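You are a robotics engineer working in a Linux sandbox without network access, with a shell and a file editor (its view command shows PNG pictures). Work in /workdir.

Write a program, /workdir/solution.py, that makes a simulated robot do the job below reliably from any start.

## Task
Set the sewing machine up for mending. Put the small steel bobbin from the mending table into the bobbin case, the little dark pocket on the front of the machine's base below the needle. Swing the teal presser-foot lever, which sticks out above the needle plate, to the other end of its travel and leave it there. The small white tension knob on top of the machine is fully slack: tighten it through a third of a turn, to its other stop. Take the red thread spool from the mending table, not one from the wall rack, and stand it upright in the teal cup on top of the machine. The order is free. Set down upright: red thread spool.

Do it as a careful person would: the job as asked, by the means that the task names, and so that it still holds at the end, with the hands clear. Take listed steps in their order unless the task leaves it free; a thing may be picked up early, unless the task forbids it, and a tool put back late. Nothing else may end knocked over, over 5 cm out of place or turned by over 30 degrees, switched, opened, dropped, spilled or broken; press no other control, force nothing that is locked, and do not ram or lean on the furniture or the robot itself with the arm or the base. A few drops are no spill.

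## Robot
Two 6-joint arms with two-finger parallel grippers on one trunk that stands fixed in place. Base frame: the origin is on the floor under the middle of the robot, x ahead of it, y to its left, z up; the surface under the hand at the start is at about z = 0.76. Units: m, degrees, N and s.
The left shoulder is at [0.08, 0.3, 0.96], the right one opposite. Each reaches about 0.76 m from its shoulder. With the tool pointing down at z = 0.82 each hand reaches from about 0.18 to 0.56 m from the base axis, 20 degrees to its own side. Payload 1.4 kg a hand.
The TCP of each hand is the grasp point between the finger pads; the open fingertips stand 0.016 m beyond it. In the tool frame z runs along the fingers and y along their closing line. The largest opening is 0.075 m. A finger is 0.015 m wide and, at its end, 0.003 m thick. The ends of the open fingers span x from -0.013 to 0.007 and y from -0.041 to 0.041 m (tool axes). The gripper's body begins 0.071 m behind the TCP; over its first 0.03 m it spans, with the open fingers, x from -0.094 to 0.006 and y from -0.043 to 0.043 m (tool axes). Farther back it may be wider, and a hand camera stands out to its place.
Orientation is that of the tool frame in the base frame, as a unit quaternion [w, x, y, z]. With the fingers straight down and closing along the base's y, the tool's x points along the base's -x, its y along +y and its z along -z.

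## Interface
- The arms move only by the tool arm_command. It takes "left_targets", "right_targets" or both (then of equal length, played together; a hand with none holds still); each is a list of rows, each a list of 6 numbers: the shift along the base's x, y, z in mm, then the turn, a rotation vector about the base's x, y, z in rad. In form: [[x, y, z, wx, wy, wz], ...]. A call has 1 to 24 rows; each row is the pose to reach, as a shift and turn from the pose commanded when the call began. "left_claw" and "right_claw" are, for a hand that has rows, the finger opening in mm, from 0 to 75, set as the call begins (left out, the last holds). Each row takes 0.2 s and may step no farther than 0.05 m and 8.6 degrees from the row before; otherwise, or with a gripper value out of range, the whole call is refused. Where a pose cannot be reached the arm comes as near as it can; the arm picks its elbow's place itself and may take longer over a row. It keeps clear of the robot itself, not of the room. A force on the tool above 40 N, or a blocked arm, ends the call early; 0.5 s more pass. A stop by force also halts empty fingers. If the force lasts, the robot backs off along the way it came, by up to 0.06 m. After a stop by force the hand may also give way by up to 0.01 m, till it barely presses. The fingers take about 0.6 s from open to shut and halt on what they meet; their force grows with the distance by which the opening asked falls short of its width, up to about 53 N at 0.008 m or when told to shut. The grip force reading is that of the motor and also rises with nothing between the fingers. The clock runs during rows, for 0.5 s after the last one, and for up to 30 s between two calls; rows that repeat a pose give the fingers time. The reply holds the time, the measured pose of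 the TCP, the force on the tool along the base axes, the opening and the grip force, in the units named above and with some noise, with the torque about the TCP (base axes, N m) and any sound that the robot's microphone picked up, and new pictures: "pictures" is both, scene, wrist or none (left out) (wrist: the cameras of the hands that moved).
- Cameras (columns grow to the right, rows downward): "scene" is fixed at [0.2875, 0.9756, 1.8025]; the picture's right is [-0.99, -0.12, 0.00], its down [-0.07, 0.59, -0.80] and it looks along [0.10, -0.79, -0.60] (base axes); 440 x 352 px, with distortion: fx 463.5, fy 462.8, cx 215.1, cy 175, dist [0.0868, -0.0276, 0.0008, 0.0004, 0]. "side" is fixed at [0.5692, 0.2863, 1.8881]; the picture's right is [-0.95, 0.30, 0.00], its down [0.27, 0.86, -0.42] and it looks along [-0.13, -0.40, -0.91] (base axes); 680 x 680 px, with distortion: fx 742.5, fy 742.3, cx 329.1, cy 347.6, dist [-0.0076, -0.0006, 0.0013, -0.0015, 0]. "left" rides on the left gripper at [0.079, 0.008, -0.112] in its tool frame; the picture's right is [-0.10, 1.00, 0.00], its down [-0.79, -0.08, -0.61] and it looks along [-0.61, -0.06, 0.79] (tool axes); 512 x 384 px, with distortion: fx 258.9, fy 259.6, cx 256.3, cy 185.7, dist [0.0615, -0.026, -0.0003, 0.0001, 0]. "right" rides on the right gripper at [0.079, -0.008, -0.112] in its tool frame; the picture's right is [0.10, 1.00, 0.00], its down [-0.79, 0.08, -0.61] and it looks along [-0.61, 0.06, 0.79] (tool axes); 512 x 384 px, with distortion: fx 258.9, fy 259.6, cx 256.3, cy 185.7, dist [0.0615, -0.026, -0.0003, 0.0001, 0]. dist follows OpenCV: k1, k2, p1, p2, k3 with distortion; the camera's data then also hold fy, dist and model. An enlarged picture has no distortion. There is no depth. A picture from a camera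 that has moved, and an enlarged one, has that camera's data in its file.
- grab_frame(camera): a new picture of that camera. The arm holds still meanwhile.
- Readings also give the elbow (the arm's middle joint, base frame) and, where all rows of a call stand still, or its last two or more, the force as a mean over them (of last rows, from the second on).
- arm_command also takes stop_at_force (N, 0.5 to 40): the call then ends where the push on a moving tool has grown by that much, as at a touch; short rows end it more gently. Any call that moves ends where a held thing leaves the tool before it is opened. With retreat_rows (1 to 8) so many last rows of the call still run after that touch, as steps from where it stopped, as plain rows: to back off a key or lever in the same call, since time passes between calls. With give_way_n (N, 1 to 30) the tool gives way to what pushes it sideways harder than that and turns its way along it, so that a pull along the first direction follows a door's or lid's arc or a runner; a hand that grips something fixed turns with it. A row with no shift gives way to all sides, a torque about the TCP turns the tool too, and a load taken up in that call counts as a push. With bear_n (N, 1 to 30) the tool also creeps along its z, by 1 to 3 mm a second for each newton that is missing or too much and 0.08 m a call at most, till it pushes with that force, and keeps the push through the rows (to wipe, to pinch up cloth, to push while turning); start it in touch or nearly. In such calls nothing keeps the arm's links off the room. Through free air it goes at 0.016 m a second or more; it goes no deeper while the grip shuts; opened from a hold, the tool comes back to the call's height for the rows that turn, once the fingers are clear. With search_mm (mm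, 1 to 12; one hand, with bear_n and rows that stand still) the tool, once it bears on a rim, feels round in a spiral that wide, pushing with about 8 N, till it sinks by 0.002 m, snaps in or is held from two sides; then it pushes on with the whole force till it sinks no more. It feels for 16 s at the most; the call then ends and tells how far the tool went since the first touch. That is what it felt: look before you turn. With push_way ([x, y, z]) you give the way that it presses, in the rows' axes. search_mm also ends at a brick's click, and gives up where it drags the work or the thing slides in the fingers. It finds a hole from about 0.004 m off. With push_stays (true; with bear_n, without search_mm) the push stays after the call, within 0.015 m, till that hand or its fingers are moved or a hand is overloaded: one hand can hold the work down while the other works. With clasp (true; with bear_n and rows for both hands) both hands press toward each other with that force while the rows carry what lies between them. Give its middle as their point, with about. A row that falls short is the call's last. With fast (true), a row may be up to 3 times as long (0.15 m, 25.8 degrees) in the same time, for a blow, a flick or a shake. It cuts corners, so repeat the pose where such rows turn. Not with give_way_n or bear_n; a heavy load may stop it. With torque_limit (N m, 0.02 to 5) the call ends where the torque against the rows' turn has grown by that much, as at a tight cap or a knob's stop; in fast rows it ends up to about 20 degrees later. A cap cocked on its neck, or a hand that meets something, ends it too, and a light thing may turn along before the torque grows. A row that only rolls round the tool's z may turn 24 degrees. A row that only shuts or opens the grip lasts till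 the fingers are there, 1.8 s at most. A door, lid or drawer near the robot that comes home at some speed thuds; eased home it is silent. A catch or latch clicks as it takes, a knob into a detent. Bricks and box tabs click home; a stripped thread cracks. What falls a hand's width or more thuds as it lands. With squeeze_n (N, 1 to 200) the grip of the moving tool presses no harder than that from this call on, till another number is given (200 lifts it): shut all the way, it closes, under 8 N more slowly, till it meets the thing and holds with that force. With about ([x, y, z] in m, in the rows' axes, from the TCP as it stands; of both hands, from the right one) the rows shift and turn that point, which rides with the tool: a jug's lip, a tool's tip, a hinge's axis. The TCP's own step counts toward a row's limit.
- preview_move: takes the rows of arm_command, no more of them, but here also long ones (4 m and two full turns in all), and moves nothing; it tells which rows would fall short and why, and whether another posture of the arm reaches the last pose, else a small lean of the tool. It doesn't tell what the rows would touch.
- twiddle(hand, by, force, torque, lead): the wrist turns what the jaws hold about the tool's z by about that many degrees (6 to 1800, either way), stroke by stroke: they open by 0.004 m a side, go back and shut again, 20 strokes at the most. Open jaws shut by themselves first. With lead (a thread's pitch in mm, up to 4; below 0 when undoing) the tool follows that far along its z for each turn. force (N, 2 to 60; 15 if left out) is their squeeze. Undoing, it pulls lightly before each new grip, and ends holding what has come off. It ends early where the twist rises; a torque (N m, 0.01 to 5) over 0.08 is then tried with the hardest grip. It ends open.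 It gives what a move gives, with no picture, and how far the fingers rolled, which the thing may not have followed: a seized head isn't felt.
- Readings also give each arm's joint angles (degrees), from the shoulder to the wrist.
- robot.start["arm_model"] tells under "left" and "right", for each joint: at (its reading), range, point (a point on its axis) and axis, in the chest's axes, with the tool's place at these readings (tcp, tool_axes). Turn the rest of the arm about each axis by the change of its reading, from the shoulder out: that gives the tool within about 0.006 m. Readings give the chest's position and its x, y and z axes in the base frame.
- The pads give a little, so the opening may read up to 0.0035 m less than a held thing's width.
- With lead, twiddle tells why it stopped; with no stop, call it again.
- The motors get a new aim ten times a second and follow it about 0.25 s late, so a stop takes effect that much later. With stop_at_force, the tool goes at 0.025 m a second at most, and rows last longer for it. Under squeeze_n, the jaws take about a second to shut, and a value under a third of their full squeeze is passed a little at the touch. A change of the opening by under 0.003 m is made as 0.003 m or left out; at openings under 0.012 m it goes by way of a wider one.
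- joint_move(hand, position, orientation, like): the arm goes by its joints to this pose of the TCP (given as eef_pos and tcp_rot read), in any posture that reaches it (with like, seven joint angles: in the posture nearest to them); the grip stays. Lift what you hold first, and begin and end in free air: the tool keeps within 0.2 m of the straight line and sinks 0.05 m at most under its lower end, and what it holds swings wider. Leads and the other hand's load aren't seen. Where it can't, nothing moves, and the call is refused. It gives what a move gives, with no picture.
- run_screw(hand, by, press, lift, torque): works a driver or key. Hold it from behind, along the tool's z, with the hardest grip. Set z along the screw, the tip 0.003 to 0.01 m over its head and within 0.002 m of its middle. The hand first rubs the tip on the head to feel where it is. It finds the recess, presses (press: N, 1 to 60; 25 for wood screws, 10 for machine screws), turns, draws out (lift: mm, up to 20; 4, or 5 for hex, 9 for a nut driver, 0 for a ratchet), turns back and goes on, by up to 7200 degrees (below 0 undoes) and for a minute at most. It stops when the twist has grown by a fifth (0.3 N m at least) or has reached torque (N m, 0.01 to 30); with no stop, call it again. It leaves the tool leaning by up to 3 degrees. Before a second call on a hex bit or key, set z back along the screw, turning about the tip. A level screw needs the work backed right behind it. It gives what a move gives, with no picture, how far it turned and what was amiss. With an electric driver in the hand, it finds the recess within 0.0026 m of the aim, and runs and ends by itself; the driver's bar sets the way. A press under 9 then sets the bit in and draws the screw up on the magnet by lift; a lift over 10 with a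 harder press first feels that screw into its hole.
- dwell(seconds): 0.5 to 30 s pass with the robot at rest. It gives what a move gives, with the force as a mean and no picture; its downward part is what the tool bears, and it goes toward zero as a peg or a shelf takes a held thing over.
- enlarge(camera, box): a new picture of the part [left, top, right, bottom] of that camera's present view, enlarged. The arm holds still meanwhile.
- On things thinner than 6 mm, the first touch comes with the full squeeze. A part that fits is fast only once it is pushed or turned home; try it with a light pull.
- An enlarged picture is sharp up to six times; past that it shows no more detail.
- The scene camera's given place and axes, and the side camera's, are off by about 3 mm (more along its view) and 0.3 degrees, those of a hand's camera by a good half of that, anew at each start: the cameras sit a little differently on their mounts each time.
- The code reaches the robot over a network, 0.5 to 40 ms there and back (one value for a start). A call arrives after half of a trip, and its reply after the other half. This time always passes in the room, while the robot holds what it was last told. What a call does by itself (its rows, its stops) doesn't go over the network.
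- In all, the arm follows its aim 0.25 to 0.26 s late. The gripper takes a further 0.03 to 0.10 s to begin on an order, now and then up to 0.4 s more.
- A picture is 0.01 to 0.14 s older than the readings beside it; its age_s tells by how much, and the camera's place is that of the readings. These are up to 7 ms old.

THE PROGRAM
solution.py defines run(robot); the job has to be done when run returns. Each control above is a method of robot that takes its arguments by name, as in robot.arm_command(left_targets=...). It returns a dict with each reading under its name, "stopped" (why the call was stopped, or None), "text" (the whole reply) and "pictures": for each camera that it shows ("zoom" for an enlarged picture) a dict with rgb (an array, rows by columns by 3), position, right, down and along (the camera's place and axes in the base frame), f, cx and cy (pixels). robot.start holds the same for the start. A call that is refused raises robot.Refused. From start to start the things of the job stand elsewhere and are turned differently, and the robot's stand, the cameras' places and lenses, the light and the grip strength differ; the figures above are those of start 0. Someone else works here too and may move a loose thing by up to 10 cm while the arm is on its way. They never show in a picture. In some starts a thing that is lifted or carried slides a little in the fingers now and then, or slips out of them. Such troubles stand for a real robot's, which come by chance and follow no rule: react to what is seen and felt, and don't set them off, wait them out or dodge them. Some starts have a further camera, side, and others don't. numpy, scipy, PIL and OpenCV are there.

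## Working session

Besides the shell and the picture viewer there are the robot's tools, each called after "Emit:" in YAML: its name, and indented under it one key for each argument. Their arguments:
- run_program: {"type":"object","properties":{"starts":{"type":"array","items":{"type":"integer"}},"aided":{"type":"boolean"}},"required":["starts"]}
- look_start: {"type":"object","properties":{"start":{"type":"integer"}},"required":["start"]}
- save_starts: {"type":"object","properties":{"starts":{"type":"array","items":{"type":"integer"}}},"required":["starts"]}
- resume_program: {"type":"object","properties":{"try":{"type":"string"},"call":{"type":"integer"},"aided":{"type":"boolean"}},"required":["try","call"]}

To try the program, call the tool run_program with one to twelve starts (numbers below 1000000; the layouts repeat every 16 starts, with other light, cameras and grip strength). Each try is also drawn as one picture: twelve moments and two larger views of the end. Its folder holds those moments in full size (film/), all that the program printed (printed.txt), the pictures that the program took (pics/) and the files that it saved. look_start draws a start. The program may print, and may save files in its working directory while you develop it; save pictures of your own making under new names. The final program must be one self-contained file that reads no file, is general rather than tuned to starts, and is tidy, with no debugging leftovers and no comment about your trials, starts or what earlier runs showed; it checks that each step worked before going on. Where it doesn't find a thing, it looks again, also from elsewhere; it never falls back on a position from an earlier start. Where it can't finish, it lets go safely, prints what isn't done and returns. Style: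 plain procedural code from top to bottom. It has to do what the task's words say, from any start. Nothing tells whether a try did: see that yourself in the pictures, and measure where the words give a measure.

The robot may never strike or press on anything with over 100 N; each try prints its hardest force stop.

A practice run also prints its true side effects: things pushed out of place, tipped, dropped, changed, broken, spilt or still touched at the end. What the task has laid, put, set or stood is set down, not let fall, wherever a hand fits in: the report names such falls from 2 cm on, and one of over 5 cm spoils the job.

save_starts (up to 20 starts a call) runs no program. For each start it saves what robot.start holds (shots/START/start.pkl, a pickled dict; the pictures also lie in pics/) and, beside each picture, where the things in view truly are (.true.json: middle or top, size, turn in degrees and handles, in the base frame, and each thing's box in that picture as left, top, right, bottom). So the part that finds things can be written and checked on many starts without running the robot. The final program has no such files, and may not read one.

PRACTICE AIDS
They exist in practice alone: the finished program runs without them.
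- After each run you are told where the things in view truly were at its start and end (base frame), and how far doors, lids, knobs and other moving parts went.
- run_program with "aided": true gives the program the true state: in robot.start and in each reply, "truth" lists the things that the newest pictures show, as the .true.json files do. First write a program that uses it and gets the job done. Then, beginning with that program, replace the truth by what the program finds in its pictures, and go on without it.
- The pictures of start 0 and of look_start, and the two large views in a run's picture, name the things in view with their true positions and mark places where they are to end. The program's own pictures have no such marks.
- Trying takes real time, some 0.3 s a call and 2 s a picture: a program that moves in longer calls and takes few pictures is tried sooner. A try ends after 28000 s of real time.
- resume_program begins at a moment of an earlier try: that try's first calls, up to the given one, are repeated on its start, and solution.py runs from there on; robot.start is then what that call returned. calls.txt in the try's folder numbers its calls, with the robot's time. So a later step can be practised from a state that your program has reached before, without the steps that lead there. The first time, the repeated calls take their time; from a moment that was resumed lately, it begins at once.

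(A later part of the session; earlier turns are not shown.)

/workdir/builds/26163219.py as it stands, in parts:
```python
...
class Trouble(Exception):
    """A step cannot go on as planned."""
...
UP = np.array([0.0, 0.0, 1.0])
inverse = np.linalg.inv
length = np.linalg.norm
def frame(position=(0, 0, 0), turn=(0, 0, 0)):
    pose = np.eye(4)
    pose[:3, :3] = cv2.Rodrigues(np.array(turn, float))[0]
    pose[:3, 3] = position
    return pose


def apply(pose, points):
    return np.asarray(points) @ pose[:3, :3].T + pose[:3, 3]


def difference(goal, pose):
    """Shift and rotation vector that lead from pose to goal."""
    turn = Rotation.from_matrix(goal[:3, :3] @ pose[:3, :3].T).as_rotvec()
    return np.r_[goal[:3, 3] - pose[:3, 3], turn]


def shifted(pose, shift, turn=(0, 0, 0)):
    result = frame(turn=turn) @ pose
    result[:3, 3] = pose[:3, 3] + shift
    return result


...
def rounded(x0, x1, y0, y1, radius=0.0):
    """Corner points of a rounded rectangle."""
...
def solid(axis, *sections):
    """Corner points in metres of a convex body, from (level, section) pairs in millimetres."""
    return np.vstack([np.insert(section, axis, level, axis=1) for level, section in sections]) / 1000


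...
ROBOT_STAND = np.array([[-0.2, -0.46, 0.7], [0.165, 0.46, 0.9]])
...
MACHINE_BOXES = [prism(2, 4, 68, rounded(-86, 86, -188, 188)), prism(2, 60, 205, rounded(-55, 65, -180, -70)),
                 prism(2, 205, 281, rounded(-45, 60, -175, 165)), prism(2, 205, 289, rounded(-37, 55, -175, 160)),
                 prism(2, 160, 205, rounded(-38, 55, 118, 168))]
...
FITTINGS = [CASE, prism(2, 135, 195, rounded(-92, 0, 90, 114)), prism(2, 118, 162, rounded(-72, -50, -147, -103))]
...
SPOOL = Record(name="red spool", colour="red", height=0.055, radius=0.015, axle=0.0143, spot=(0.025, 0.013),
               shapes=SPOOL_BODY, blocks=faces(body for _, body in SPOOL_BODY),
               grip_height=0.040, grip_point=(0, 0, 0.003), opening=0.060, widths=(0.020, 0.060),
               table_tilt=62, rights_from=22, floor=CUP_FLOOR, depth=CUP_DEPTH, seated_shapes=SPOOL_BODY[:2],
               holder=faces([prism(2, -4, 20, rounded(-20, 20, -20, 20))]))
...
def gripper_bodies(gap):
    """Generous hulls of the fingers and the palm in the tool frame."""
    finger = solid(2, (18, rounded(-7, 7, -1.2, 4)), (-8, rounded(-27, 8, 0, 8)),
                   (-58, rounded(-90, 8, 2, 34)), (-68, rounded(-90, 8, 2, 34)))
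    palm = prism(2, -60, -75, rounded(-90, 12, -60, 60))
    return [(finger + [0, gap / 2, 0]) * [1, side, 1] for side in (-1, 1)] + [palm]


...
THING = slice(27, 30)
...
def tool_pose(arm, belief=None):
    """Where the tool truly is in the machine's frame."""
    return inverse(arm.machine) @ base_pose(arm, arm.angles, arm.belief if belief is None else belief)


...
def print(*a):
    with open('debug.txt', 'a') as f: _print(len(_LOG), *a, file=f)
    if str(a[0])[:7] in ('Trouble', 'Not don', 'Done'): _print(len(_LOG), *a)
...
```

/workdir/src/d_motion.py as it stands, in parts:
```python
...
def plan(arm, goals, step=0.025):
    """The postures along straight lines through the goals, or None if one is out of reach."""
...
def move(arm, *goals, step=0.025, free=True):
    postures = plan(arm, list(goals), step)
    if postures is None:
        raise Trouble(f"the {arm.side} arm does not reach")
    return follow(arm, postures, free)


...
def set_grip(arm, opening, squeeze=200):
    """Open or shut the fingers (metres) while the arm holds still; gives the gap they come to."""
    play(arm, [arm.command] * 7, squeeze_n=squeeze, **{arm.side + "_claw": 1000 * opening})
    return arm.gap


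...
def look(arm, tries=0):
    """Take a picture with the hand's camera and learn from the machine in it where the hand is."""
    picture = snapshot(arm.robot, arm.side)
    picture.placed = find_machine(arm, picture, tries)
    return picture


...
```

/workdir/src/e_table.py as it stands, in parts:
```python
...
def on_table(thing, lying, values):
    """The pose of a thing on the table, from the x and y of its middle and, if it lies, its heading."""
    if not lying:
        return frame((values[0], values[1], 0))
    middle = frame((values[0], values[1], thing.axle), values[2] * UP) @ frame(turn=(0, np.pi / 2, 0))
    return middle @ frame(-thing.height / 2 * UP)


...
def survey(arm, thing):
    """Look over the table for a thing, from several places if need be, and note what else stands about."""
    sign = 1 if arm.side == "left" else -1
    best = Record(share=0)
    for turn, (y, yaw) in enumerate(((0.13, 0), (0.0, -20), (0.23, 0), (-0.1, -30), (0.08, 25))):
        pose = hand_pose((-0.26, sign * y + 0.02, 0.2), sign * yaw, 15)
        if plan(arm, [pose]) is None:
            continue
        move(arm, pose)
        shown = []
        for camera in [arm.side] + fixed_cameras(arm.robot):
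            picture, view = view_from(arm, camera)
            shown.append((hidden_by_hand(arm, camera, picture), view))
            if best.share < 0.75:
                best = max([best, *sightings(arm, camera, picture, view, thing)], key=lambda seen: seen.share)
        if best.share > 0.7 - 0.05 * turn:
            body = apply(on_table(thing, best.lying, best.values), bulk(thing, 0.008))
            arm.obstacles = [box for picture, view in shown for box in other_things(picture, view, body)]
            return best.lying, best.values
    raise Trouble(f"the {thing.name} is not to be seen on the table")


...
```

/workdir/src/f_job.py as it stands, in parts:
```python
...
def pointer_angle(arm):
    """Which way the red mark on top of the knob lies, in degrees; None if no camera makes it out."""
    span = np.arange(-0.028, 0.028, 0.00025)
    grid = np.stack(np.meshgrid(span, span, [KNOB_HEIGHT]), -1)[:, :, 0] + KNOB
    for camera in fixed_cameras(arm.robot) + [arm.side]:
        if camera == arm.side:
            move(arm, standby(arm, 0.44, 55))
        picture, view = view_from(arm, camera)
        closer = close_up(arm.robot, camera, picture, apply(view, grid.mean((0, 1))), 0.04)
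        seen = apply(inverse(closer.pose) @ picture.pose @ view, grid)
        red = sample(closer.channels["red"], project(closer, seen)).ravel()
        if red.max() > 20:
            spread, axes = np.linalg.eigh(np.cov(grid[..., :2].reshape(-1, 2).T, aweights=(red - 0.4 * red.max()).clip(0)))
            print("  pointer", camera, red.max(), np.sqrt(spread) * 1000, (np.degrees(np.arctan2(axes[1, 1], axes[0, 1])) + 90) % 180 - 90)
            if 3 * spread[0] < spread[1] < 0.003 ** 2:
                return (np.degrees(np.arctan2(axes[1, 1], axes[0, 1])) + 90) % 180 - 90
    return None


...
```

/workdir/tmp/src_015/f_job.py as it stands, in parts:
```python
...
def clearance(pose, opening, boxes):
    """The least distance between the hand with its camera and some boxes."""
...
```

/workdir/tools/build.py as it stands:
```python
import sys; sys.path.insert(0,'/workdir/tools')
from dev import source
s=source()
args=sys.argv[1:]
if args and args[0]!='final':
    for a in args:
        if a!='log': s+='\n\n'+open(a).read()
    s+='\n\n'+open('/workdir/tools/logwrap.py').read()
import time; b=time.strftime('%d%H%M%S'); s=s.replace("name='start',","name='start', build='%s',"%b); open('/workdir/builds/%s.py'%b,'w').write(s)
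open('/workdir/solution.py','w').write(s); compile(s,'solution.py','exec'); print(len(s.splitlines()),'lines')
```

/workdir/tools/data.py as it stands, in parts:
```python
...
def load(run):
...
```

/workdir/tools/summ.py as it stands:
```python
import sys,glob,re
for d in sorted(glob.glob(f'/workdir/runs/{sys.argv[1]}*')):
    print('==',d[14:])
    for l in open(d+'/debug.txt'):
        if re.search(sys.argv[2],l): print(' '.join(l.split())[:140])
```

Emit:
run_program:
  starts: [14,15,5]
  aided: true

```text
start 14: the program ran to its end; ended at 312 s after 263 calls; force stops 0; side effects: none; picture: runs/017_start14/film.png
truly, at the start (base frame, m): wound bobbin middle [0.426, 0.108, 0.766], turned 110.0 degrees; sewing machine bobbin case top [0.543, 0.096, 0.792], turned -90.0 degrees; sewing machine foot lever middle [0.589, 0.052, 0.948], turned to 0.0 degrees (shut 0.0, open 35.0); sewing machine tension dial middle [0.658, 0.01, 1.06], turned to 0.0 degrees (shut 0.0, open 120.0); red thread spool middle [0.492, -0.018, 0.787], turned -60.0 degrees; sewing machine spool cup top [0.668, -0.14, 1.052], turned -90.0 degrees; blue thread spool middle [0.448, -0.3, 0.787], turned 0.0 degrees; white thread spool middle [0.458, -0.34, 0.787], turned 0.0 degrees; denim patch middle [0.447, 0.293, 0.761], its own corners [[0.488, 0.216, 0.761], [0.513, 0.342, 0.761], [0.408, 0.369, 0.761], [0.384, 0.243, 0.761]], 100% lying open; sewing machine power switch middle [0.556, -0.2, 0.796], turned to -0.0 degrees (shut 0.0, open 20.0); sewing machine stitch dial middle [0.581, -0.175, 0.9], turned to 0.0 degrees (shut 0.0, open 120.0); bobbin winder button middle [0.56, -0.47, 0.797], slid to -0.0 (shut 0.0, open 0.003); bobbin winder spindle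 middle [0.6, -0.43, 0.8], turned to -0.0 degrees (shut 0.0, open 360.0); bobbin winder middle [0.588, -0.47, 0.788], turned -90.0 degrees; sewing machine hand wheel middle [0.658, -0.252, 1.0], turned to -0.0 degrees (shut 0.0, open 360.0); sewing machine start button middle [0.604, 0.098, 0.94], slid to -0.0 (shut 0.0, open 0.003)
truly, at the end (base frame, m): wound bobbin middle [0.541, 0.096, 0.8], turned 115.0 degrees; sewing machine bobbin case top [0.543, 0.096, 0.792], turned -90.0 degrees; sewing machine foot lever middle [0.6, 0.052, 0.914], turned to 35.0 degrees (shut 0.0, open 35.0); sewing machine tension dial middle [0.658, 0.01, 1.06], turned to 120.0 degrees (shut 0.0, open 120.0); red thread spool middle [0.671, -0.14, 1.081], turned -81.0 degrees; sewing machine spool cup top [0.668, -0.14, 1.052], turned -90.0 degrees; blue thread spool middle [0.448, -0.3, 0.787], turned 0.0 degrees; white thread spool middle [0.458, -0.34, 0.787], turned 0.0 degrees; denim patch middle [0.447, 0.293, 0.761], its own corners [[0.488, 0.216, 0.761], [0.513, 0.342, 0.761], [0.408, 0.369, 0.761], [0.384, 0.243, 0.761]], 100% lying open; sewing machine stitch dial middle [0.581, -0.175, 0.9], turned to 0.0 degrees (shut 0.0, open 120.0); sewing machine power switch middle [0.556, -0.2, 0.796], turned to -0.0 degrees (shut 0.0, open 20.0); sewing machine hand wheel middle [0.658, -0.252, 1.0], turned to -0.0 degrees (shut 0.0, open 360.0); bobbin winder button middle [0.56, -0.47, 0.797], slid to -0.0 (shut 0.0, open 0.003); sewing machine start button middle [0.604, 0.098, 0.94], slid to -0.0 (shut 0.0, open 0.003); bobbin winder spindle middle [0.6, -0.43, 0.8], turned to -0.0 degrees (shut 0.0, open 360.0); bobbin winder middle [0.588, -0.47, 0.788], turned -90.0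 degrees
truly, parts that move: sewing machine foot lever turns from 0 (shut) to 35 (open) degrees: 0 at the start, 0 to 35 on the way, 35 at the end; sewing machine tension dial turns from 0 (shut) to 120 (open) degrees: 0 at the start, 0 to 120 on the way, 120 at the end; sewing machine power switch turns from 0 (shut) to 20 (open) degrees: -0 at the start, -0 to -0 on the way, -0 at the end; sewing machine stitch dial turns from 0 (shut) to 120 (open) degrees: 0 at the start, 0 to 0 on the way, 0 at the end; bobbin winder button slides from 0 (shut) to 3 (open) mm: -0 at the start, -0 to -0 on the way, -0 at the end; bobbin winder spindle turns from 0 (shut) to 360 (open) degrees: -0 at the start, -0 to -0 on the way, -0 at the end; sewing machine hand wheel turns from 0 (shut) to 360 (open) degrees: -0 at the start, -0 to -0 on the way, -0 at the end; sewing machine start button slides from 0 (shut) to 3 (open) mm: -0 at the start, -0 to -0 on the way, -0 at the end
103 Trouble with the red spool: the red spool is not between the fingers
192 Trouble with the bobbin: the left arm does not reach

start 15: the program ran to its end; ended at 329 s after 270 calls; force stops 0; side effects: none; picture: runs/017_start15/film.png
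truly, at the start (base frame, m): wound bobbin middle [0.544, -0.015, 0.766], turned -169.0 degrees; sewing machine bobbin case top [0.593, 0.046, 0.792], turned -90.0 degrees; sewing machine foot lever middle [0.639, 0.002, 0.948], turned to 0.0 degrees (shut 0.0, open 35.0); sewing machine tension dial middle [0.708, -0.04, 1.06], turned to 0.0 degrees (shut 0.0, open 120.0); red thread spool middle [0.497, -0.018, 0.787], turned -66.0 degrees; sewing machine spool cup top [0.718, -0.19, 1.052], turned -90.0 degrees; blue thread spool middle [0.498, -0.35, 0.787], turned 0.0 degrees; denim patch middle [0.497, 0.243, 0.761], its own corners [[0.538, 0.166, 0.761], [0.563, 0.292, 0.761], [0.458, 0.319, 0.761], [0.434, 0.193, 0.761]], 100% lying open; white thread spool middle [0.508, -0.39, 0.787], turned 0.0 degrees; sewing machine power switch middle [0.606, -0.25, 0.796], turned to -0.0 degrees (shut 0.0, open 20.0); sewing machine stitch dial middle [0.631, -0.225, 0.9], turned to 0.0 degrees (shut 0.0, open 120.0); bobbin winder button middle [0.61, -0.52, 0.797], slid to -0.0 (shut 0.0, open 0.003); bobbin winder spindle middle [0.65, -0.48, 0.8], turned to -0.0 degrees (shut 0.0, open 360.0); sewing machine hand wheel middle [0.708, -0.302, 1.0], turned to -0.0 degrees (shut 0.0, open 360.0); bobbin winder middle [0.638, -0.52, 0.788], turned -90.0 degrees; sewing machine middle [0.683, -0.1, 0.916], turned -90.0 degrees
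truly, at the end (base frame, m): wound bobbin middle [0.593, 0.046, 0.8], turned -95.0 degrees; sewing machine bobbin case top [0.593, 0.046, 0.792], turned -90.0 degrees; sewing machine foot lever middle [0.65, 0.002, 0.914], turned to 35.0 degrees (shut 0.0, open 35.0); sewing machine tension dial middle [0.708, -0.04, 1.06], turned to 120.0 degrees (shut 0.0, open 120.0); red thread spool middle [0.721, -0.19, 1.081], turned -33.0 degrees; sewing machine spool cup top [0.718, -0.19, 1.052], turned -90.0 degrees; blue thread spool middle [0.498, -0.35, 0.787], turned 0.0 degrees; white thread spool middle [0.508, -0.39, 0.787], turned 0.0 degrees; denim patch middle [0.497, 0.243, 0.761], its own corners [[0.538, 0.166, 0.761], [0.563, 0.292, 0.761], [0.458, 0.319, 0.761], [0.434, 0.193, 0.761]], 100% lying open; sewing machine stitch dial middle [0.631, -0.225, 0.9], turned to 0.0 degrees (shut 0.0, open 120.0); sewing machine power switch middle [0.606, -0.25, 0.796], turned to -0.0 degrees (shut 0.0, open 20.0); sewing machine hand wheel middle [0.708, -0.302, 1.0], turned to 0.0 degrees (shut 0.0, open 360.0); bobbin winder button middle [0.61, -0.52, 0.797], slid to -0.0 (shut 0.0, open 0.003); bobbin winder spindle middle [0.65, -0.48, 0.8], turned to -0.0 degrees (shut 0.0, open 360.0); sewing machine start button middle [0.654, 0.048, 0.94], slid to -0.0 (shut 0.0, open 0.003); sewing machine middle [0.683, -0.1, 0.916], turned -90.0 degrees
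truly, parts that move: sewing machine foot lever turns from 0 (shut) to 35 (open) degrees: 0 at the start, 0 to 35 on the way, 35 at the end; sewing machine tension dial turns from 0 (shut) to 120 (open) degrees: 0 at the start, 0 to 120 on the way, 120 at the end; sewing machine power switch turns from 0 (shut) to 20 (open) degrees: -0 at the start, -0 to -0 on the way, -0 at the end; sewing machine stitch dial turns from 0 (shut) to 120 (open) degrees: 0 at the start, 0 to 0 on the way, 0 at the end; bobbin winder button slides from 0 (shut) to 3 (open) mm: -0 at the start, -0 to -0 on the way, -0 at the end; bobbin winder spindle turns from 0 (shut) to 360 (open) degrees: -0 at the start, -0 to -0 on the way, -0 at the end; sewing machine hand wheel turns from 0 (shut) to 360 (open) degrees: -0 at the start, -0 to -0 on the way, 0 at the end; sewing machine start button slides from 0 (shut) to 3 (open) mm: -0 at the start, -0 to -0 on the way, -0 at the end
111 Trouble with the red spool: the red spool is not between the fingers
204 Trouble with the bobbin: the bobbin is not between the fingers

start 5: the program ran to its end; ended at 322 s after 272 calls; force stops 0; side effects: none; picture: runs/017_start5/film.png
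truly, at the start (base frame, m): wound bobbin middle [0.367, 0.032, 0.766], turned -172.0 degrees; sewing machine bobbin case top [0.493, 0.096, 0.792], turned -90.0 degrees; sewing machine foot lever middle [0.539, 0.052, 0.948], turned to 0.0 degrees (shut 0.0, open 35.0); sewing machine tension dial middle [0.608, 0.01, 1.06], turned to 0.0 degrees (shut 0.0, open 120.0); red thread spool middle [0.295, -0.113, 0.787], turned -155.0 degrees; sewing machine spool cup top [0.618, -0.14, 1.052], turned -90.0 degrees; blue thread spool middle [0.398, -0.3, 0.787], turned 0.0 degrees; white thread spool middle [0.408, -0.34, 0.787], turned 0.0 degrees; denim patch middle [0.397, 0.293, 0.761], its own corners [[0.438, 0.216, 0.761], [0.463, 0.342, 0.761], [0.358, 0.369, 0.761], [0.334, 0.243, 0.761]], 100% lying open; sewing machine stitch dial middle [0.531, -0.175, 0.9], turned to 0.0 degrees (shut 0.0, open 120.0); bobbin winder button middle [0.51, -0.47, 0.797], slid to -0.0 (shut 0.0, open 0.003); bobbin winder middle [0.538, -0.47, 0.788], turned -90.0 degrees; sewing machine hand wheel middle [0.608, -0.252, 1.0], turned to -0.0 degrees (shut 0.0, open 360.0); sewing machine middle [0.583, -0.05, 0.916], turned -90.0 degrees; sewing machine needle bar middle [0.586, 0.096, 0.914], slid to -0.0 (shut 0.0, open 0.024); sewing machine presser foot middle [0.602, 0.096, 0.869], slid to 0.0 (shut 0.0, open 0.013)
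truly, at the end (base frame, m): wound bobbin middle [0.49, 0.095, 0.8], turned -126.0 degrees; sewing machine bobbin case top [0.493, 0.096, 0.792], turned -90.0 degrees; sewing machine foot lever middle [0.55, 0.052, 0.914], turned to 35.0 degrees (shut 0.0, open 35.0); sewing machine tension dial middle [0.608, 0.01, 1.06], turned to 120.0 degrees (shut 0.0, open 120.0); red thread spool middle [0.617, -0.141, 1.081], turned 126.0 degrees; sewing machine spool cup top [0.618, -0.14, 1.052], turned -90.0 degrees; blue thread spool middle [0.398, -0.3, 0.787], turned 0.0 degrees; white thread spool middle [0.408, -0.34, 0.787], turned 0.0 degrees; sewing machine stitch dial middle [0.531, -0.175, 0.9], turned to 0.0 degrees (shut 0.0, open 120.0); sewing machine power switch middle [0.506, -0.2, 0.796], turned to -0.0 degrees (shut 0.0, open 20.0); sewing machine hand wheel middle [0.608, -0.252, 1.0], turned to -0.0 degrees (shut 0.0, open 360.0); denim patch middle [0.397, 0.293, 0.761], its own corners [[0.438, 0.216, 0.761], [0.463, 0.342, 0.761], [0.358, 0.369, 0.761], [0.334, 0.243, 0.761]], 100% lying open; bobbin winder button middle [0.51, -0.47, 0.797], slid to -0.0 (shut 0.0, open 0.003); bobbin winder spindle middle [0.55, -0.43, 0.8], turned to -0.0 degrees (shut 0.0, open 360.0); bobbin winder middle [0.538, -0.47, 0.788], turned -90.0 degrees; sewing machine middle [0.583, -0.05, 0.916], turned -90.0 degrees
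truly, parts that move: sewing machine foot lever turns from 0 (shut) to 35 (open) degrees: 0 at the start, 0 to 35 on the way, 35 at the end; sewing machine tension dial turns from 0 (shut) to 120 (open) degrees: 0 at the start, 0 to 120 on the way, 120 at the end; sewing machine stitch dial turns from 0 (shut) to 120 (open) degrees: 0 at the start, 0 to 0 on the way, 0 at the end; bobbin winder button slides from 0 (shut) to 3 (open) mm: -0 at the start, -0 to -0 on the way, -0 at the end; sewing machine hand wheel turns from 0 (shut) to 360 (open) degrees: -0 at the start, -0 to -0 on the way, -0 at the end; sewing machine needle bar slides from 0 (shut) to 24 (open) mm: -0 at the start, -0 to -0 on the way, -0 at the end; sewing machine presser foot slides from 0 (shut) to 13 (open) mm: 0 at the start, 0 to 13 on the way, 13 at the end; sewing machine start button slides from 0 (shut) to 3 (open) mm: -0 at the start, -0 to -0 on the way, -0 at the end
103 Trouble with the red spool: the right arm does not reach
204 Trouble with the bobbin: the left arm does not reach
```

```bash
cd /workdir; python3 tools/summ.py 017 'machine|pointer|Trouble|put down|grasp|table|Done|lifted|down foot|seated' | cut -c1-125 | sed 's/np.float64//g'
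```

```text
== 017_start14
7 machine [649.2 -49.5 760. ]
12 machine [644.2 -51.1 760. ]
32 pointer right 51.32528 [0.5 1.6] 7.183641785792645
34 pointer scene 63.77975 [0.5 1.5] -3.5696553947920506
34 pointer by hand 7.183641785792645 by scene -3.5696553947920506
53 pointer right 34.16528 [1. 1.5] -66.87413757305404
55 pointer scene 72.88346 [0.5 1.6] -62.07336802660359
55 pointer by hand None by scene -62.07336802660359
72 pointer right 39.190323 [1. 1.5] -60.48156117263375
74 pointer scene 73.84511 [0.5 1.6] -61.86979974645209
74 pointer by hand None by scene -61.86979974645209
81 grasp False 27 (0.025, (33.24562217921601), 62)
99 lifted foot [-174. 119.2 -275.2] est-true [0.9 0.4 0.3] tilt 0 1 gap 0.029
103 Trouble with the red spool: the red spool is not between the fingers
110 grasp False 26 (0.025, (33.17422083906362), 62)
130 lifted foot [-170.4 126.9 -273.9] est-true [ 0.8 -0.1 -0.4] tilt 0 1 gap 0.0288
149 down foot [ 0.8 -0. 2. ] est-true [-1.5 -0. 0.3] tilt 7 7 gap 0.0288
154 seated [ 0.8 0.1 -0.6 -0.3 0. 0. ] 103 0.97 0.7
174 grasp False 34 (0.025, (-27.54491678134664), 48)
191 lifted foot [-117.1 12.5 -14.3] est-true [ 0.9 -0.5 -0.5] tilt 0 0 gap 0.0189
192 Trouble with the bobbin: the left arm does not reach
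196 grasp False 25 (0.024, (-39.420501120588376), (46.73950139897522))
196 put down (-0.27, (0.16945590530134408), 0) -39.420501120588376 46.73950139897522 0.3873457904697049
202 table foot [-164.6 23.9 -33.3] est-true [ 4.3 -2.1 0.5] tilt 0 1 gap 0.0169
211 grasp False 21 (0.0235, (-44.12225787725262), 48)
228 lifted foot [-169. 23.6 -12.1] est-true [ 1. -0.3 -0.2] tilt 1 1 gap 0.0169
255 down foot [-0.3 0.3 6.2] est-true [1.7 0.3 0. ] tilt 0 1 gap 0.0167
260 seated [-0.9 0. -0. -0. -0.3 0. ] 65 1.0 0.4
264 Done: the machine is set up.
== 017_start15
7 machine [696.7 -97.9 760. ]
12 machine [ 693.3 -101.9 760. ]
37 pointer right 60.842922 [0.5 1.7] 8.537556272436973
39 pointer scene 62.273087 [0.5 1.4] 3.3314148595478628
39 pointer by hand 8.537556272436973 by scene 3.3314148595478628
58 pointer right 48.398026 [1. 1.6] -54.39070255124187
60 pointer scene 57.555206 [0.6 1.5] -55.4656442313439
60 pointer by hand None by scene -55.4656442313439
79 pointer right 45.56008 [1. 1.6] -61.983080624588354
81 pointer scene 57.871284 [0.6 1.5] -63.05038520753277
81 pointer by hand None by scene -63.05038520753277
88 grasp False 29 ((0.023470188060120686), (17.84536889096826), 62)
107 lifted foot [-219. 172.2 -273.1] est-true [ 1.2 0.3 -0.6] tilt 0 0 gap 0.0288
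111 Trouble with the red spool: the red spool is not between the fingers
118 grasp False 29 (0.022000000000000002, (3.902655204021059), 62)
136 lifted foot [-217.3 180.9 -275.3] est-true [1.9 0.1 0.2] tilt 1 1 gap 0.029
156 down foot [2.2 0.8 2.6] est-true [-1.6 0.5 -2.1] tilt 17 17 gap 0.029
161 seated [-1. -0.7 1.1 -0.2 0. 0. ] 88 0.98 1.2
182 grasp False 19 ((0.02307669484311342), (-33.41022535512375), 48)
200 lifted foot [-47.6 -58. -16.2] est-true [ 1.4 -1.1 -0.4] tilt 1 1 gap 0.017
204 Trouble with the bobbin: the bobbin is not between the fingers
212 grasp False 1 ((-0.002304519810189667), (1.0606754586507918), 48)
234 lifted foot [ 2.6 -102.5 -22.4] est-true [ 0.7 -0.6 0.4] tilt 1 179 gap 0.0195
262 down foot [ 1.4 -0.1 12. ] est-true [ 1.4 -0.1 -0.2] tilt 0 180 gap 0.0195
267 seated [ 1.4 -0.4 0.9 -0. -0.4 0. ] 65 1.0 1.1
271 Done: the machine is set up.
== 017_start5
7 machine [599.3 -46.2 760. ]
12 machine [595.9 -50.5 760. ]
32 pointer right 44.14874 [0.6 1.6] 1.7018469205549138
34 pointer scene 73.556114 [0.5 1.6] -10.164966521219071
34 pointer by hand 1.7018469205549138 by scene -10.164966521219071
52 pointer right 30.726944 [1. 1.5] -66.67977458544897
54 pointer scene 75.0525 [0.4 1.6] -59.6858845777997
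54 pointer by hand None by scene -59.6858845777997
71 pointer right 28.985703 [1. 1.5] -63.53683305907282
73 pointer scene 77.04826 [0.4 1.6] -59.648501003538854
73 pointer by hand None by scene -59.648501003538854
80 grasp False 7 (0.021500000000000002, (73.20812790540549), 60)
102 lifted foot [-321.7 27. -274.1] est-true [ 2.5 0.2 -0.6] tilt 1 1 gap 0.0287
103 Trouble with the red spool: the right arm does not reach
107 grasp False 9 (0.022500000000000003, (59.06148622954757), (59.01313005445756))
107 put down (-0.27, (-0.06949034702200624), 0) 59.06148622954757 59.01313005445756 0.444354081476047
113 table foot [-291.3 20.6 -293.9] est-true [ 3. 2.4 -0.4] tilt 1 1 gap 0.0287
122 grasp False 6 (0.02, (83.80918195640061), 60)
140 lifted foot [-291.1 20.3 -271.9] est-true [2. 1.3 0.6] tilt 0 0 gap 0.0273
159 down foot [-1.8 -0.4 1.8] est-true [-0.1 0.4 0.3] tilt 1 1 gap 0.0273
164 seated [-2.7 -1. -0.3 -0.1 0.4 -0. ] 87 0.96 1.1
185 grasp False 22 (0.0245, (-45.47410366391157), 48)
203 lifted foot [-124.2 -64.2 -14.2] est-true [ 1.7 -0.2 -0.3] tilt 0 0 gap 0.0168
204 Trouble with the bobbin: the left arm does not reach
208 grasp False 13 (0.022500000000000003, (-58.755721059556194), (47.5270938016345))
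208 put down (-0.27, (0.16615445177004545), 0) -58.755721059556194 47.5270938016345 0.06512713729689351
214 table foot [-165.8 19.5 -34. ] est-true [ 3.2 -2.5 -0.2] tilt 0 0 gap 0.0168
223 grasp False 4 ((0.0024085405121493054), (-53.77910015106281), 48)
240 lifted foot [-165.8 20.7 -12.1] est-true [ 2.2 -1.3 -0.2] tilt 1 1 gap 0.0171
264 down foot [-0. 1.7 7.6] est-true [ 1. -0.3 0.4] tilt 0 1 gap 0.0168
269 seated [-1.3 -1.3 -0.1 -0.1 -0.1 -0. ] 65 1.0 0.7
273 Done: the machine is set up.
```

```bash
cd /workdir; sed -i 's/if 3 \* spread\[0\] < spread\[1\]/if 2 * spread[0] < spread[1]/' src/f_job.py
python3 - <<'E'
p='/workdir/src/e_table.py'; s=open(p).read()
s=s.replace('''            return best.lying, best.values
''','''            print("  obstacles", *[np.r_[np.mean(box, 0)[:2], box[1][2]] * 1000 for box in arm.obstacles])
            return best.lying, best.values
''')
open(p,'w').write(s)
E
cat > exp/lay.py <<'E'
# dev: lay each thing on its side once
def turn_knob(arm): pass
def swing_lever(arm): pass
_dropped = []
_near = bring_near
def bring_near(arm, aim):
    thing = arm.load.thing
    if thing.name not in _dropped:
        _dropped.append(thing.name)
        rng = np.random.default_rng(int(abs(arm.angles).sum() * 1e6))
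        p = tool_pose(arm); up = shifted(p, 0.06 * UP); move(arm, up)
        for _ in range(3000):
            place = np.r_[rng.uniform(-0.26, -0.15), np.clip(arm.belief[THING][1] + rng.uniform(-0.04, 0.04), -0.13, 0.2), rng.uniform(0, 6.28)]
            lie = on_table(thing, True, place) @ frame(turn=rng.uniform(0, 6.28) * UP)
            goal = lie @ inverse(arm.load.pose)
            camera = solid(0, (-10, rounded(-15, 15, -170, -140)), (95, rounded(-22, 22, -140, -100)))
            low = apply(goal, np.vstack(gripper_bodies(arm.gap + 0.02) + [camera]))[:, 2].min()
            if low < -0.012 or goal[2, 2] > -0.15 or length(difference(goal, up)[3:]) > 2: continue
            goal[2, 3] += max(0.003, 0.004 - low)
            boxes = arm.obstacles + [[b.min(0), b.max(0)] for b in MACHINE_BOXES + FITTINGS] + [apply(inverse(arm.machine), ROBOT_STAND)]
            if clearance(goal, 0.05, boxes) > 0.02 and plan(arm, [shifted(goal, 0.09 * UP), goal]) is not None: break
        print("laying", place * [1000, 1000, 57], low)
        move(arm, shifted(goal, 0.09 * UP)); look(arm); move(arm, goal, step=0.01)
        set_grip(arm, arm.gap + 0.02); arm.load = None
        move(arm, shifted(goal, -0.03 * goal[:3, 2]), shifted(goal, -0.03 * goal[:3, 2] + 0.08 * UP), step=0.01)
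        t = {t["name"]: t for t in arm.robot.grab_frame(camera="side").get("truth", [])}.get("red thread spool" if thing is SPOOL else "wound bobbin")
        print("laid", t and ((np.array(t["centre"]) - arm.machine[:3, 3]) * 1000, t["tilt"], t["yaw"]))
        raise Trouble("laid down")
    return _near(arm, aim)
E
python3 tools/build.py exp/lay.py
```

```text
1376 lines
```

Emit:
run_program:
  starts: [9,15,5]
  aided: true

```text
start 9: the program ran to its end; ended at 231 s after 217 calls; force stops 0; side effects: none; picture: runs/018_start9/film.png
truly, at the start (base frame, m): wound bobbin middle [0.457, 0.002, 0.766], turned 68.0 degrees; sewing machine bobbin case top [0.543, 0.096, 0.792], turned -90.0 degrees; sewing machine foot lever middle [0.589, 0.052, 0.948], turned to 0.0 degrees (shut 0.0, open 35.0); sewing machine tension dial middle [0.658, 0.01, 1.06], turned to 0.0 degrees (shut 0.0, open 120.0); red thread spool middle [0.453, -0.121, 0.787], turned -126.0 degrees; sewing machine spool cup top [0.668, -0.14, 1.052], turned -90.0 degrees; blue thread spool middle [0.448, -0.3, 0.787], turned 0.0 degrees; white thread spool middle [0.458, -0.34, 0.787], turned 0.0 degrees; denim patch middle [0.447, 0.293, 0.761], its own corners [[0.488, 0.216, 0.761], [0.513, 0.342, 0.761], [0.408, 0.369, 0.761], [0.384, 0.243, 0.761]], 100% lying open; sewing machine power switch middle [0.556, -0.2, 0.796], turned to -0.0 degrees (shut 0.0, open 20.0); sewing machine stitch dial middle [0.581, -0.175, 0.9], turned to 0.0 degrees (shut 0.0, open 120.0); bobbin winder button middle [0.56, -0.47, 0.797], slid to -0.0 (shut 0.0, open 0.003); bobbin winder spindle middle [0.6, -0.43, 0.8], turned to -0.0 degrees (shut 0.0, open 360.0); bobbin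 winder middle [0.588, -0.47, 0.788], turned -90.0 degrees; sewing machine hand wheel middle [0.658, -0.252, 1.0], turned to -0.0 degrees (shut 0.0, open 360.0); sewing machine start button middle [0.604, 0.098, 0.94], slid to -0.0 (shut 0.0, open 0.003)
truly, at the end (base frame, m): wound bobbin middle [0.546, 0.097, 0.8], turned 113.0 degrees; sewing machine bobbin case top [0.543, 0.096, 0.792], turned -90.0 degrees; sewing machine foot lever middle [0.589, 0.052, 0.948], turned to 0.0 degrees (shut 0.0, open 35.0); sewing machine tension dial middle [0.658, 0.01, 1.06], turned to 0.0 degrees (shut 0.0, open 120.0); red thread spool middle [0.667, -0.142, 1.081], turned 172.0 degrees; sewing machine spool cup top [0.668, -0.14, 1.052], turned -90.0 degrees; blue thread spool middle [0.448, -0.3, 0.787], turned 0.0 degrees; white thread spool middle [0.458, -0.34, 0.787], turned 0.0 degrees; denim patch middle [0.447, 0.293, 0.761], its own corners [[0.488, 0.216, 0.761], [0.513, 0.342, 0.761], [0.408, 0.369, 0.761], [0.384, 0.243, 0.761]], 100% lying open; sewing machine stitch dial middle [0.581, -0.175, 0.9], turned to 0.0 degrees (shut 0.0, open 120.0); sewing machine power switch middle [0.556, -0.2, 0.796], turned to -0.0 degrees (shut 0.0, open 20.0); sewing machine hand wheel middle [0.658, -0.252, 1.0], turned to -0.0 degrees (shut 0.0, open 360.0); sewing machine start button middle [0.604, 0.098, 0.94], slid to -0.0 (shut 0.0, open 0.003); bobbin winder button middle [0.56, -0.47, 0.797], slid to -0.0 (shut 0.0, open 0.003); bobbin winder spindle middle [0.6, -0.43, 0.8], turned to -0.0 degrees (shut 0.0, open 360.0); sewing machine needle bar middle [0.636, 0.096, 0.914], slid to -0.0 (shut 0.0, open 0.024)
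truly, parts that move: sewing machine foot lever turns from 0 (shut) to 35 (open) degrees: 0 at the start, 0 to 0 on the way, 0 at the end; sewing machine tension dial turns from 0 (shut) to 120 (open) degrees: 0 at the start, 0 to 0 on the way, 0 at the end; sewing machine power switch turns from 0 (shut) to 20 (open) degrees: -0 at the start, -0 to -0 on the way, -0 at the end; sewing machine stitch dial turns from 0 (shut) to 120 (open) degrees: 0 at the start, 0 to 0 on the way, 0 at the end; bobbin winder button slides from 0 (shut) to 3 (open) mm: -0 at the start, -0 to -0 on the way, -0 at the end; bobbin winder spindle turns from 0 (shut) to 360 (open) degrees: -0 at the start, -0 to -0 on the way, -0 at the end; sewing machine hand wheel turns from 0 (shut) to 360 (open) degrees: -0 at the start, -0 to -0 on the way, -0 at the end; sewing machine start button slides from 0 (shut) to 3 (open) mm: -0 at the start, -0 to -0 on the way, -0 at the end
30 Trouble with the red spool: the red spool is no longer where it was
63 Trouble with the red spool: laid down
142 Trouble with the bobbin: the left arm does not reach

start 15: the program ran to its end; ended at 61 s after 45 calls; force stops 0; side effects: spool red tipped; picture: runs/018_start15/film.png
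truly, at the start (base frame, m): wound bobbin middle [0.544, -0.015, 0.766], turned -169.0 degrees; sewing machine bobbin case top [0.593, 0.046, 0.792], turned -90.0 degrees; sewing machine foot lever middle [0.639, 0.002, 0.948], turned to 0.0 degrees (shut 0.0, open 35.0); sewing machine tension dial middle [0.708, -0.04, 1.06], turned to 0.0 degrees (shut 0.0, open 120.0); red thread spool middle [0.497, -0.018, 0.787], turned -66.0 degrees; sewing machine spool cup top [0.718, -0.19, 1.052], turned -90.0 degrees; blue thread spool middle [0.498, -0.35, 0.787], turned 0.0 degrees; denim patch middle [0.497, 0.243, 0.761], its own corners [[0.538, 0.166, 0.761], [0.563, 0.292, 0.761], [0.458, 0.319, 0.761], [0.434, 0.193, 0.761]], 100% lying open; white thread spool middle [0.508, -0.39, 0.787], turned 0.0 degrees; sewing machine power switch middle [0.606, -0.25, 0.796], turned to -0.0 degrees (shut 0.0, open 20.0); sewing machine stitch dial middle [0.631, -0.225, 0.9], turned to 0.0 degrees (shut 0.0, open 120.0); bobbin winder button middle [0.61, -0.52, 0.797], slid to -0.0 (shut 0.0, open 0.003); bobbin winder spindle middle [0.65, -0.48, 0.8], turned to -0.0 degrees (shut 0.0, open 360.0); sewing machine hand wheel middle [0.708, -0.302, 1.0], turned to -0.0 degrees (shut 0.0, open 360.0); bobbin winder middle [0.638, -0.52, 0.788], turned -90.0 degrees; sewing machine middle [0.683, -0.1, 0.916], turned -90.0 degrees
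truly, at the end (base frame, m): wound bobbin middle [0.544, -0.015, 0.766], turned -169.0 degrees; sewing machine bobbin case top [0.593, 0.046, 0.792], turned -90.0 degrees; sewing machine foot lever middle [0.639, 0.002, 0.948], turned to 0.0 degrees (shut 0.0, open 35.0); sewing machine tension dial middle [0.708, -0.04, 1.06], turned to 0.0 degrees (shut 0.0, open 120.0); red thread spool middle [0.438, -0.037, 0.774], turned -129.0 degrees; sewing machine spool cup top [0.718, -0.19, 1.052], turned -90.0 degrees; sewing machine start button middle [0.654, 0.048, 0.94], slid to -0.0 (shut 0.0, open 0.003); sewing machine stitch dial middle [0.631, -0.225, 0.9], turned to 0.0 degrees (shut 0.0, open 120.0); sewing machine needle bar middle [0.686, 0.046, 0.914], slid to -0.0 (shut 0.0, open 0.024); sewing machine middle [0.683, -0.1, 0.916], turned -90.0 degrees; sewing machine power switch middle [0.606, -0.25, 0.796], turned to -0.0 degrees (shut 0.0, open 20.0); sewing machine presser foot middle [0.702, 0.046, 0.869], slid to 0.0 (shut 0.0, open 0.013); denim patch middle [0.497, 0.243, 0.761], its own corners [[0.538, 0.166, 0.761], [0.563, 0.292, 0.761], [0.458, 0.319, 0.761], [0.434, 0.193, 0.761]], 100% lying open; blue thread spool middle [0.498, -0.35, 0.787], turned 0.0 degrees; white thread spool middle [0.508, -0.39, 0.787], turned 0.0 degrees; sewing machine hand wheel middle [0.708, -0.302, 1.0], turned to -0.0 degrees (shut 0.0, open 360.0)
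truly, parts that move: sewing machine foot lever turns from 0 (shut) to 35 (open) degrees: 0 at the start, 0 to 0 on the way, 0 at the end; sewing machine tension dial turns from 0 (shut) to 120 (open) degrees: 0 at the start, 0 to 0 on the way, 0 at the end; sewing machine power switch turns from 0 (shut) to 20 (open) degrees: -0 at the start, -0 to -0 on the way, -0 at the end; sewing machine stitch dial turns from 0 (shut) to 120 (open) degrees: 0 at the start, 0 to 0 on the way, 0 at the end; bobbin winder button slides from 0 (shut) to 3 (open) mm: -0 at the start, -0 to -0 on the way, -0 at the end; bobbin winder spindle turns from 0 (shut) to 360 (open) degrees: -0 at the start, -0 to -0 on the way, -0 at the end; sewing machine hand wheel turns from 0 (shut) to 360 (open) degrees: -0 at the start, -0 to -0 on the way, -0 at the end; sewing machine start button slides from 0 (shut) to 3 (open) mm: -0 at the start, -0 to -0 on the way, -0 at the end
46 Trouble with the red spool: laid down
46 Trouble in withdrawing: the right arm does not reach
46 Trouble in withdrawing: the right arm does not reach
46 Trouble in withdrawing: the right arm does not reach
46 Trouble: the right hand does not get clear
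46 Not done: red spool, presser-foot lever, bobbin

start 5: the program ran to its end; ended at 280 s after 248 calls; force stops 0; side effects: spool red tipped; picture: runs/018_start5/film.png
truly, at the start (base frame, m): wound bobbin middle [0.367, 0.032, 0.766], turned -172.0 degrees; sewing machine bobbin case top [0.493, 0.096, 0.792], turned -90.0 degrees; sewing machine foot lever middle [0.539, 0.052, 0.948], turned to 0.0 degrees (shut 0.0, open 35.0); sewing machine tension dial middle [0.608, 0.01, 1.06], turned to 0.0 degrees (shut 0.0, open 120.0); red thread spool middle [0.295, -0.113, 0.787], turned -155.0 degrees; sewing machine spool cup top [0.618, -0.14, 1.052], turned -90.0 degrees; blue thread spool middle [0.398, -0.3, 0.787], turned 0.0 degrees; white thread spool middle [0.408, -0.34, 0.787], turned 0.0 degrees; denim patch middle [0.397, 0.293, 0.761], its own corners [[0.438, 0.216, 0.761], [0.463, 0.342, 0.761], [0.358, 0.369, 0.761], [0.334, 0.243, 0.761]], 100% lying open; sewing machine stitch dial middle [0.531, -0.175, 0.9], turned to 0.0 degrees (shut 0.0, open 120.0); bobbin winder button middle [0.51, -0.47, 0.797], slid to -0.0 (shut 0.0, open 0.003); bobbin winder middle [0.538, -0.47, 0.788], turned -90.0 degrees; sewing machine hand wheel middle [0.608, -0.252, 1.0], turned to -0.0 degrees (shut 0.0, open 360.0); sewing machine middle [0.583, -0.05, 0.916], turned -90.0 degrees; sewing machine needle bar middle [0.586, 0.096, 0.914], slid to -0.0 (shut 0.0, open 0.024); sewing machine presser foot middle [0.602, 0.096, 0.869], slid to 0.0 (shut 0.0, open 0.013)
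truly, at the end (base frame, m): wound bobbin middle [0.493, 0.096, 0.8], turned 174.0 degrees; sewing machine bobbin case top [0.493, 0.096, 0.792], turned -90.0 degrees; sewing machine foot lever middle [0.539, 0.052, 0.947], turned to 0.8 degrees (shut 0.0, open 35.0); sewing machine tension dial middle [0.608, 0.01, 1.06], turned to 0.0 degrees (shut 0.0, open 120.0); red thread spool middle [0.619, -0.139, 1.081], turned -142.0 degrees; sewing machine spool cup top [0.618, -0.14, 1.052], turned -90.0 degrees; blue thread spool middle [0.398, -0.3, 0.787], turned 0.0 degrees; white thread spool middle [0.408, -0.34, 0.787], turned 0.0 degrees; sewing machine stitch dial middle [0.531, -0.175, 0.9], turned to 0.0 degrees (shut 0.0, open 120.0); sewing machine hand wheel middle [0.608, -0.252, 1.0], turned to -0.0 degrees (shut 0.0, open 360.0); denim patch middle [0.397, 0.293, 0.761], its own corners [[0.438, 0.216, 0.761], [0.463, 0.342, 0.761], [0.358, 0.369, 0.761], [0.334, 0.243, 0.761]], 100% lying open; sewing machine power switch middle [0.506, -0.2, 0.796], turned to -0.0 degrees (shut 0.0, open 20.0); bobbin winder button middle [0.51, -0.47, 0.797], slid to -0.0 (shut 0.0, open 0.003); bobbin winder spindle middle [0.55, -0.43, 0.8], turned to -0.0 degrees (shut 0.0, open 360.0); bobbin winder middle [0.538, -0.47, 0.788], turned -90.0 degrees; sewing machine start button middle [0.554, 0.098, 0.94], slid to -0.0 (shut 0.0, open 0.003)
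truly, parts that move: sewing machine foot lever turns from 0 (shut) to 35 (open) degrees: 0 at the start, 0 to 0.8 on the way, 0.8 at the end; sewing machine tension dial turns from 0 (shut) to 120 (open) degrees: 0 at the start, 0 to 0 on the way, 0 at the end; sewing machine stitch dial turns from 0 (shut) to 120 (open) degrees: 0 at the start, 0 to 0 on the way, 0 at the end; bobbin winder button slides from 0 (shut) to 3 (open) mm: -0 at the start, -0 to -0 on the way, -0 at the end; sewing machine hand wheel turns from 0 (shut) to 360 (open) degrees: -0 at the start, -0 to -0 on the way, -0 at the end; sewing machine needle bar slides from 0 (shut) to 24 (open) mm: -0 at the start, -0 to -0 on the way, -0 at the end; sewing machine presser foot slides from 0 (shut) to 13 (open) mm: 0 at the start, 0 to 0.3 on the way, 0.3 at the end; sewing machine start button slides from 0 (shut) to 3 (open) mm: -0 at the start, -0 to -0 on the way, -0 at the end
30 Trouble with the red spool: the red spool is no longer where it was
62 Trouble with the red spool: laid down
91 Trouble with the red spool: the red spool sits askew in the fingers
194 Trouble with the bobbin: laid down
```

```bash
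cd /workdir && ls && ls src tools exp runs 2>/dev/null | head -120 && wc -l src/*.py
```

```text
builds
exp
pics
runs
shots
solution.py
src
start0
tmp
tools
exp:
drop.py
e1.py
e2.py
e3.py
lay.py

runs:
003_start10
004_start10
005_start14
006_start1000
006_start12
006_start21
006_start4
007_start4
008_start4
009_start4
010_start4
011_start13
012_start13
013_start15
013_start3
013_start5
013_start8
014_start0
014_start1
014_start2
014_start6
014_start7
015_start10
015_start11
015_start12
015_start14
015_start15
015_start3
015_start9
016_start9
017_start14
017_start15
017_start5
018_start15
018_start5
018_start9

src:
a_geometry.py
b_vision.py
c_arm.py
d_motion.py
e_table.py
f_job.py
g_things.py

tools:
ba.py
base.py
build.py
data.py
dd.py
dev.py
fitdims.py
kin.py
logwrap.py
model.py
mont.py
par.json
replay.py
summ.py
t1.py
t10.py
t11.py
t12.py
t13.py
t14.py
t15.py
t16.py
t17.py
t18.py
t19.py
t2.py
t20.py
t21.py
t22.py
t23.py
t24.py
t25.py
t26.py
t27.py
t28.py
t29.py
t3.py
t30.py
t31.py
t32.py
t33.py
t34.py
t35.py
t3b.py
t4.py
t5.py
t6.py
t7.py
t8.py
t9.py
truth.py
  169 src/a_geometry.py
  208 src/b_vision.py
  164 src/c_arm.py
  138 src/d_motion.py
  107 src/e_table.py
  191 src/f_job.py
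  338 src/g_things.py
 1315 total
```

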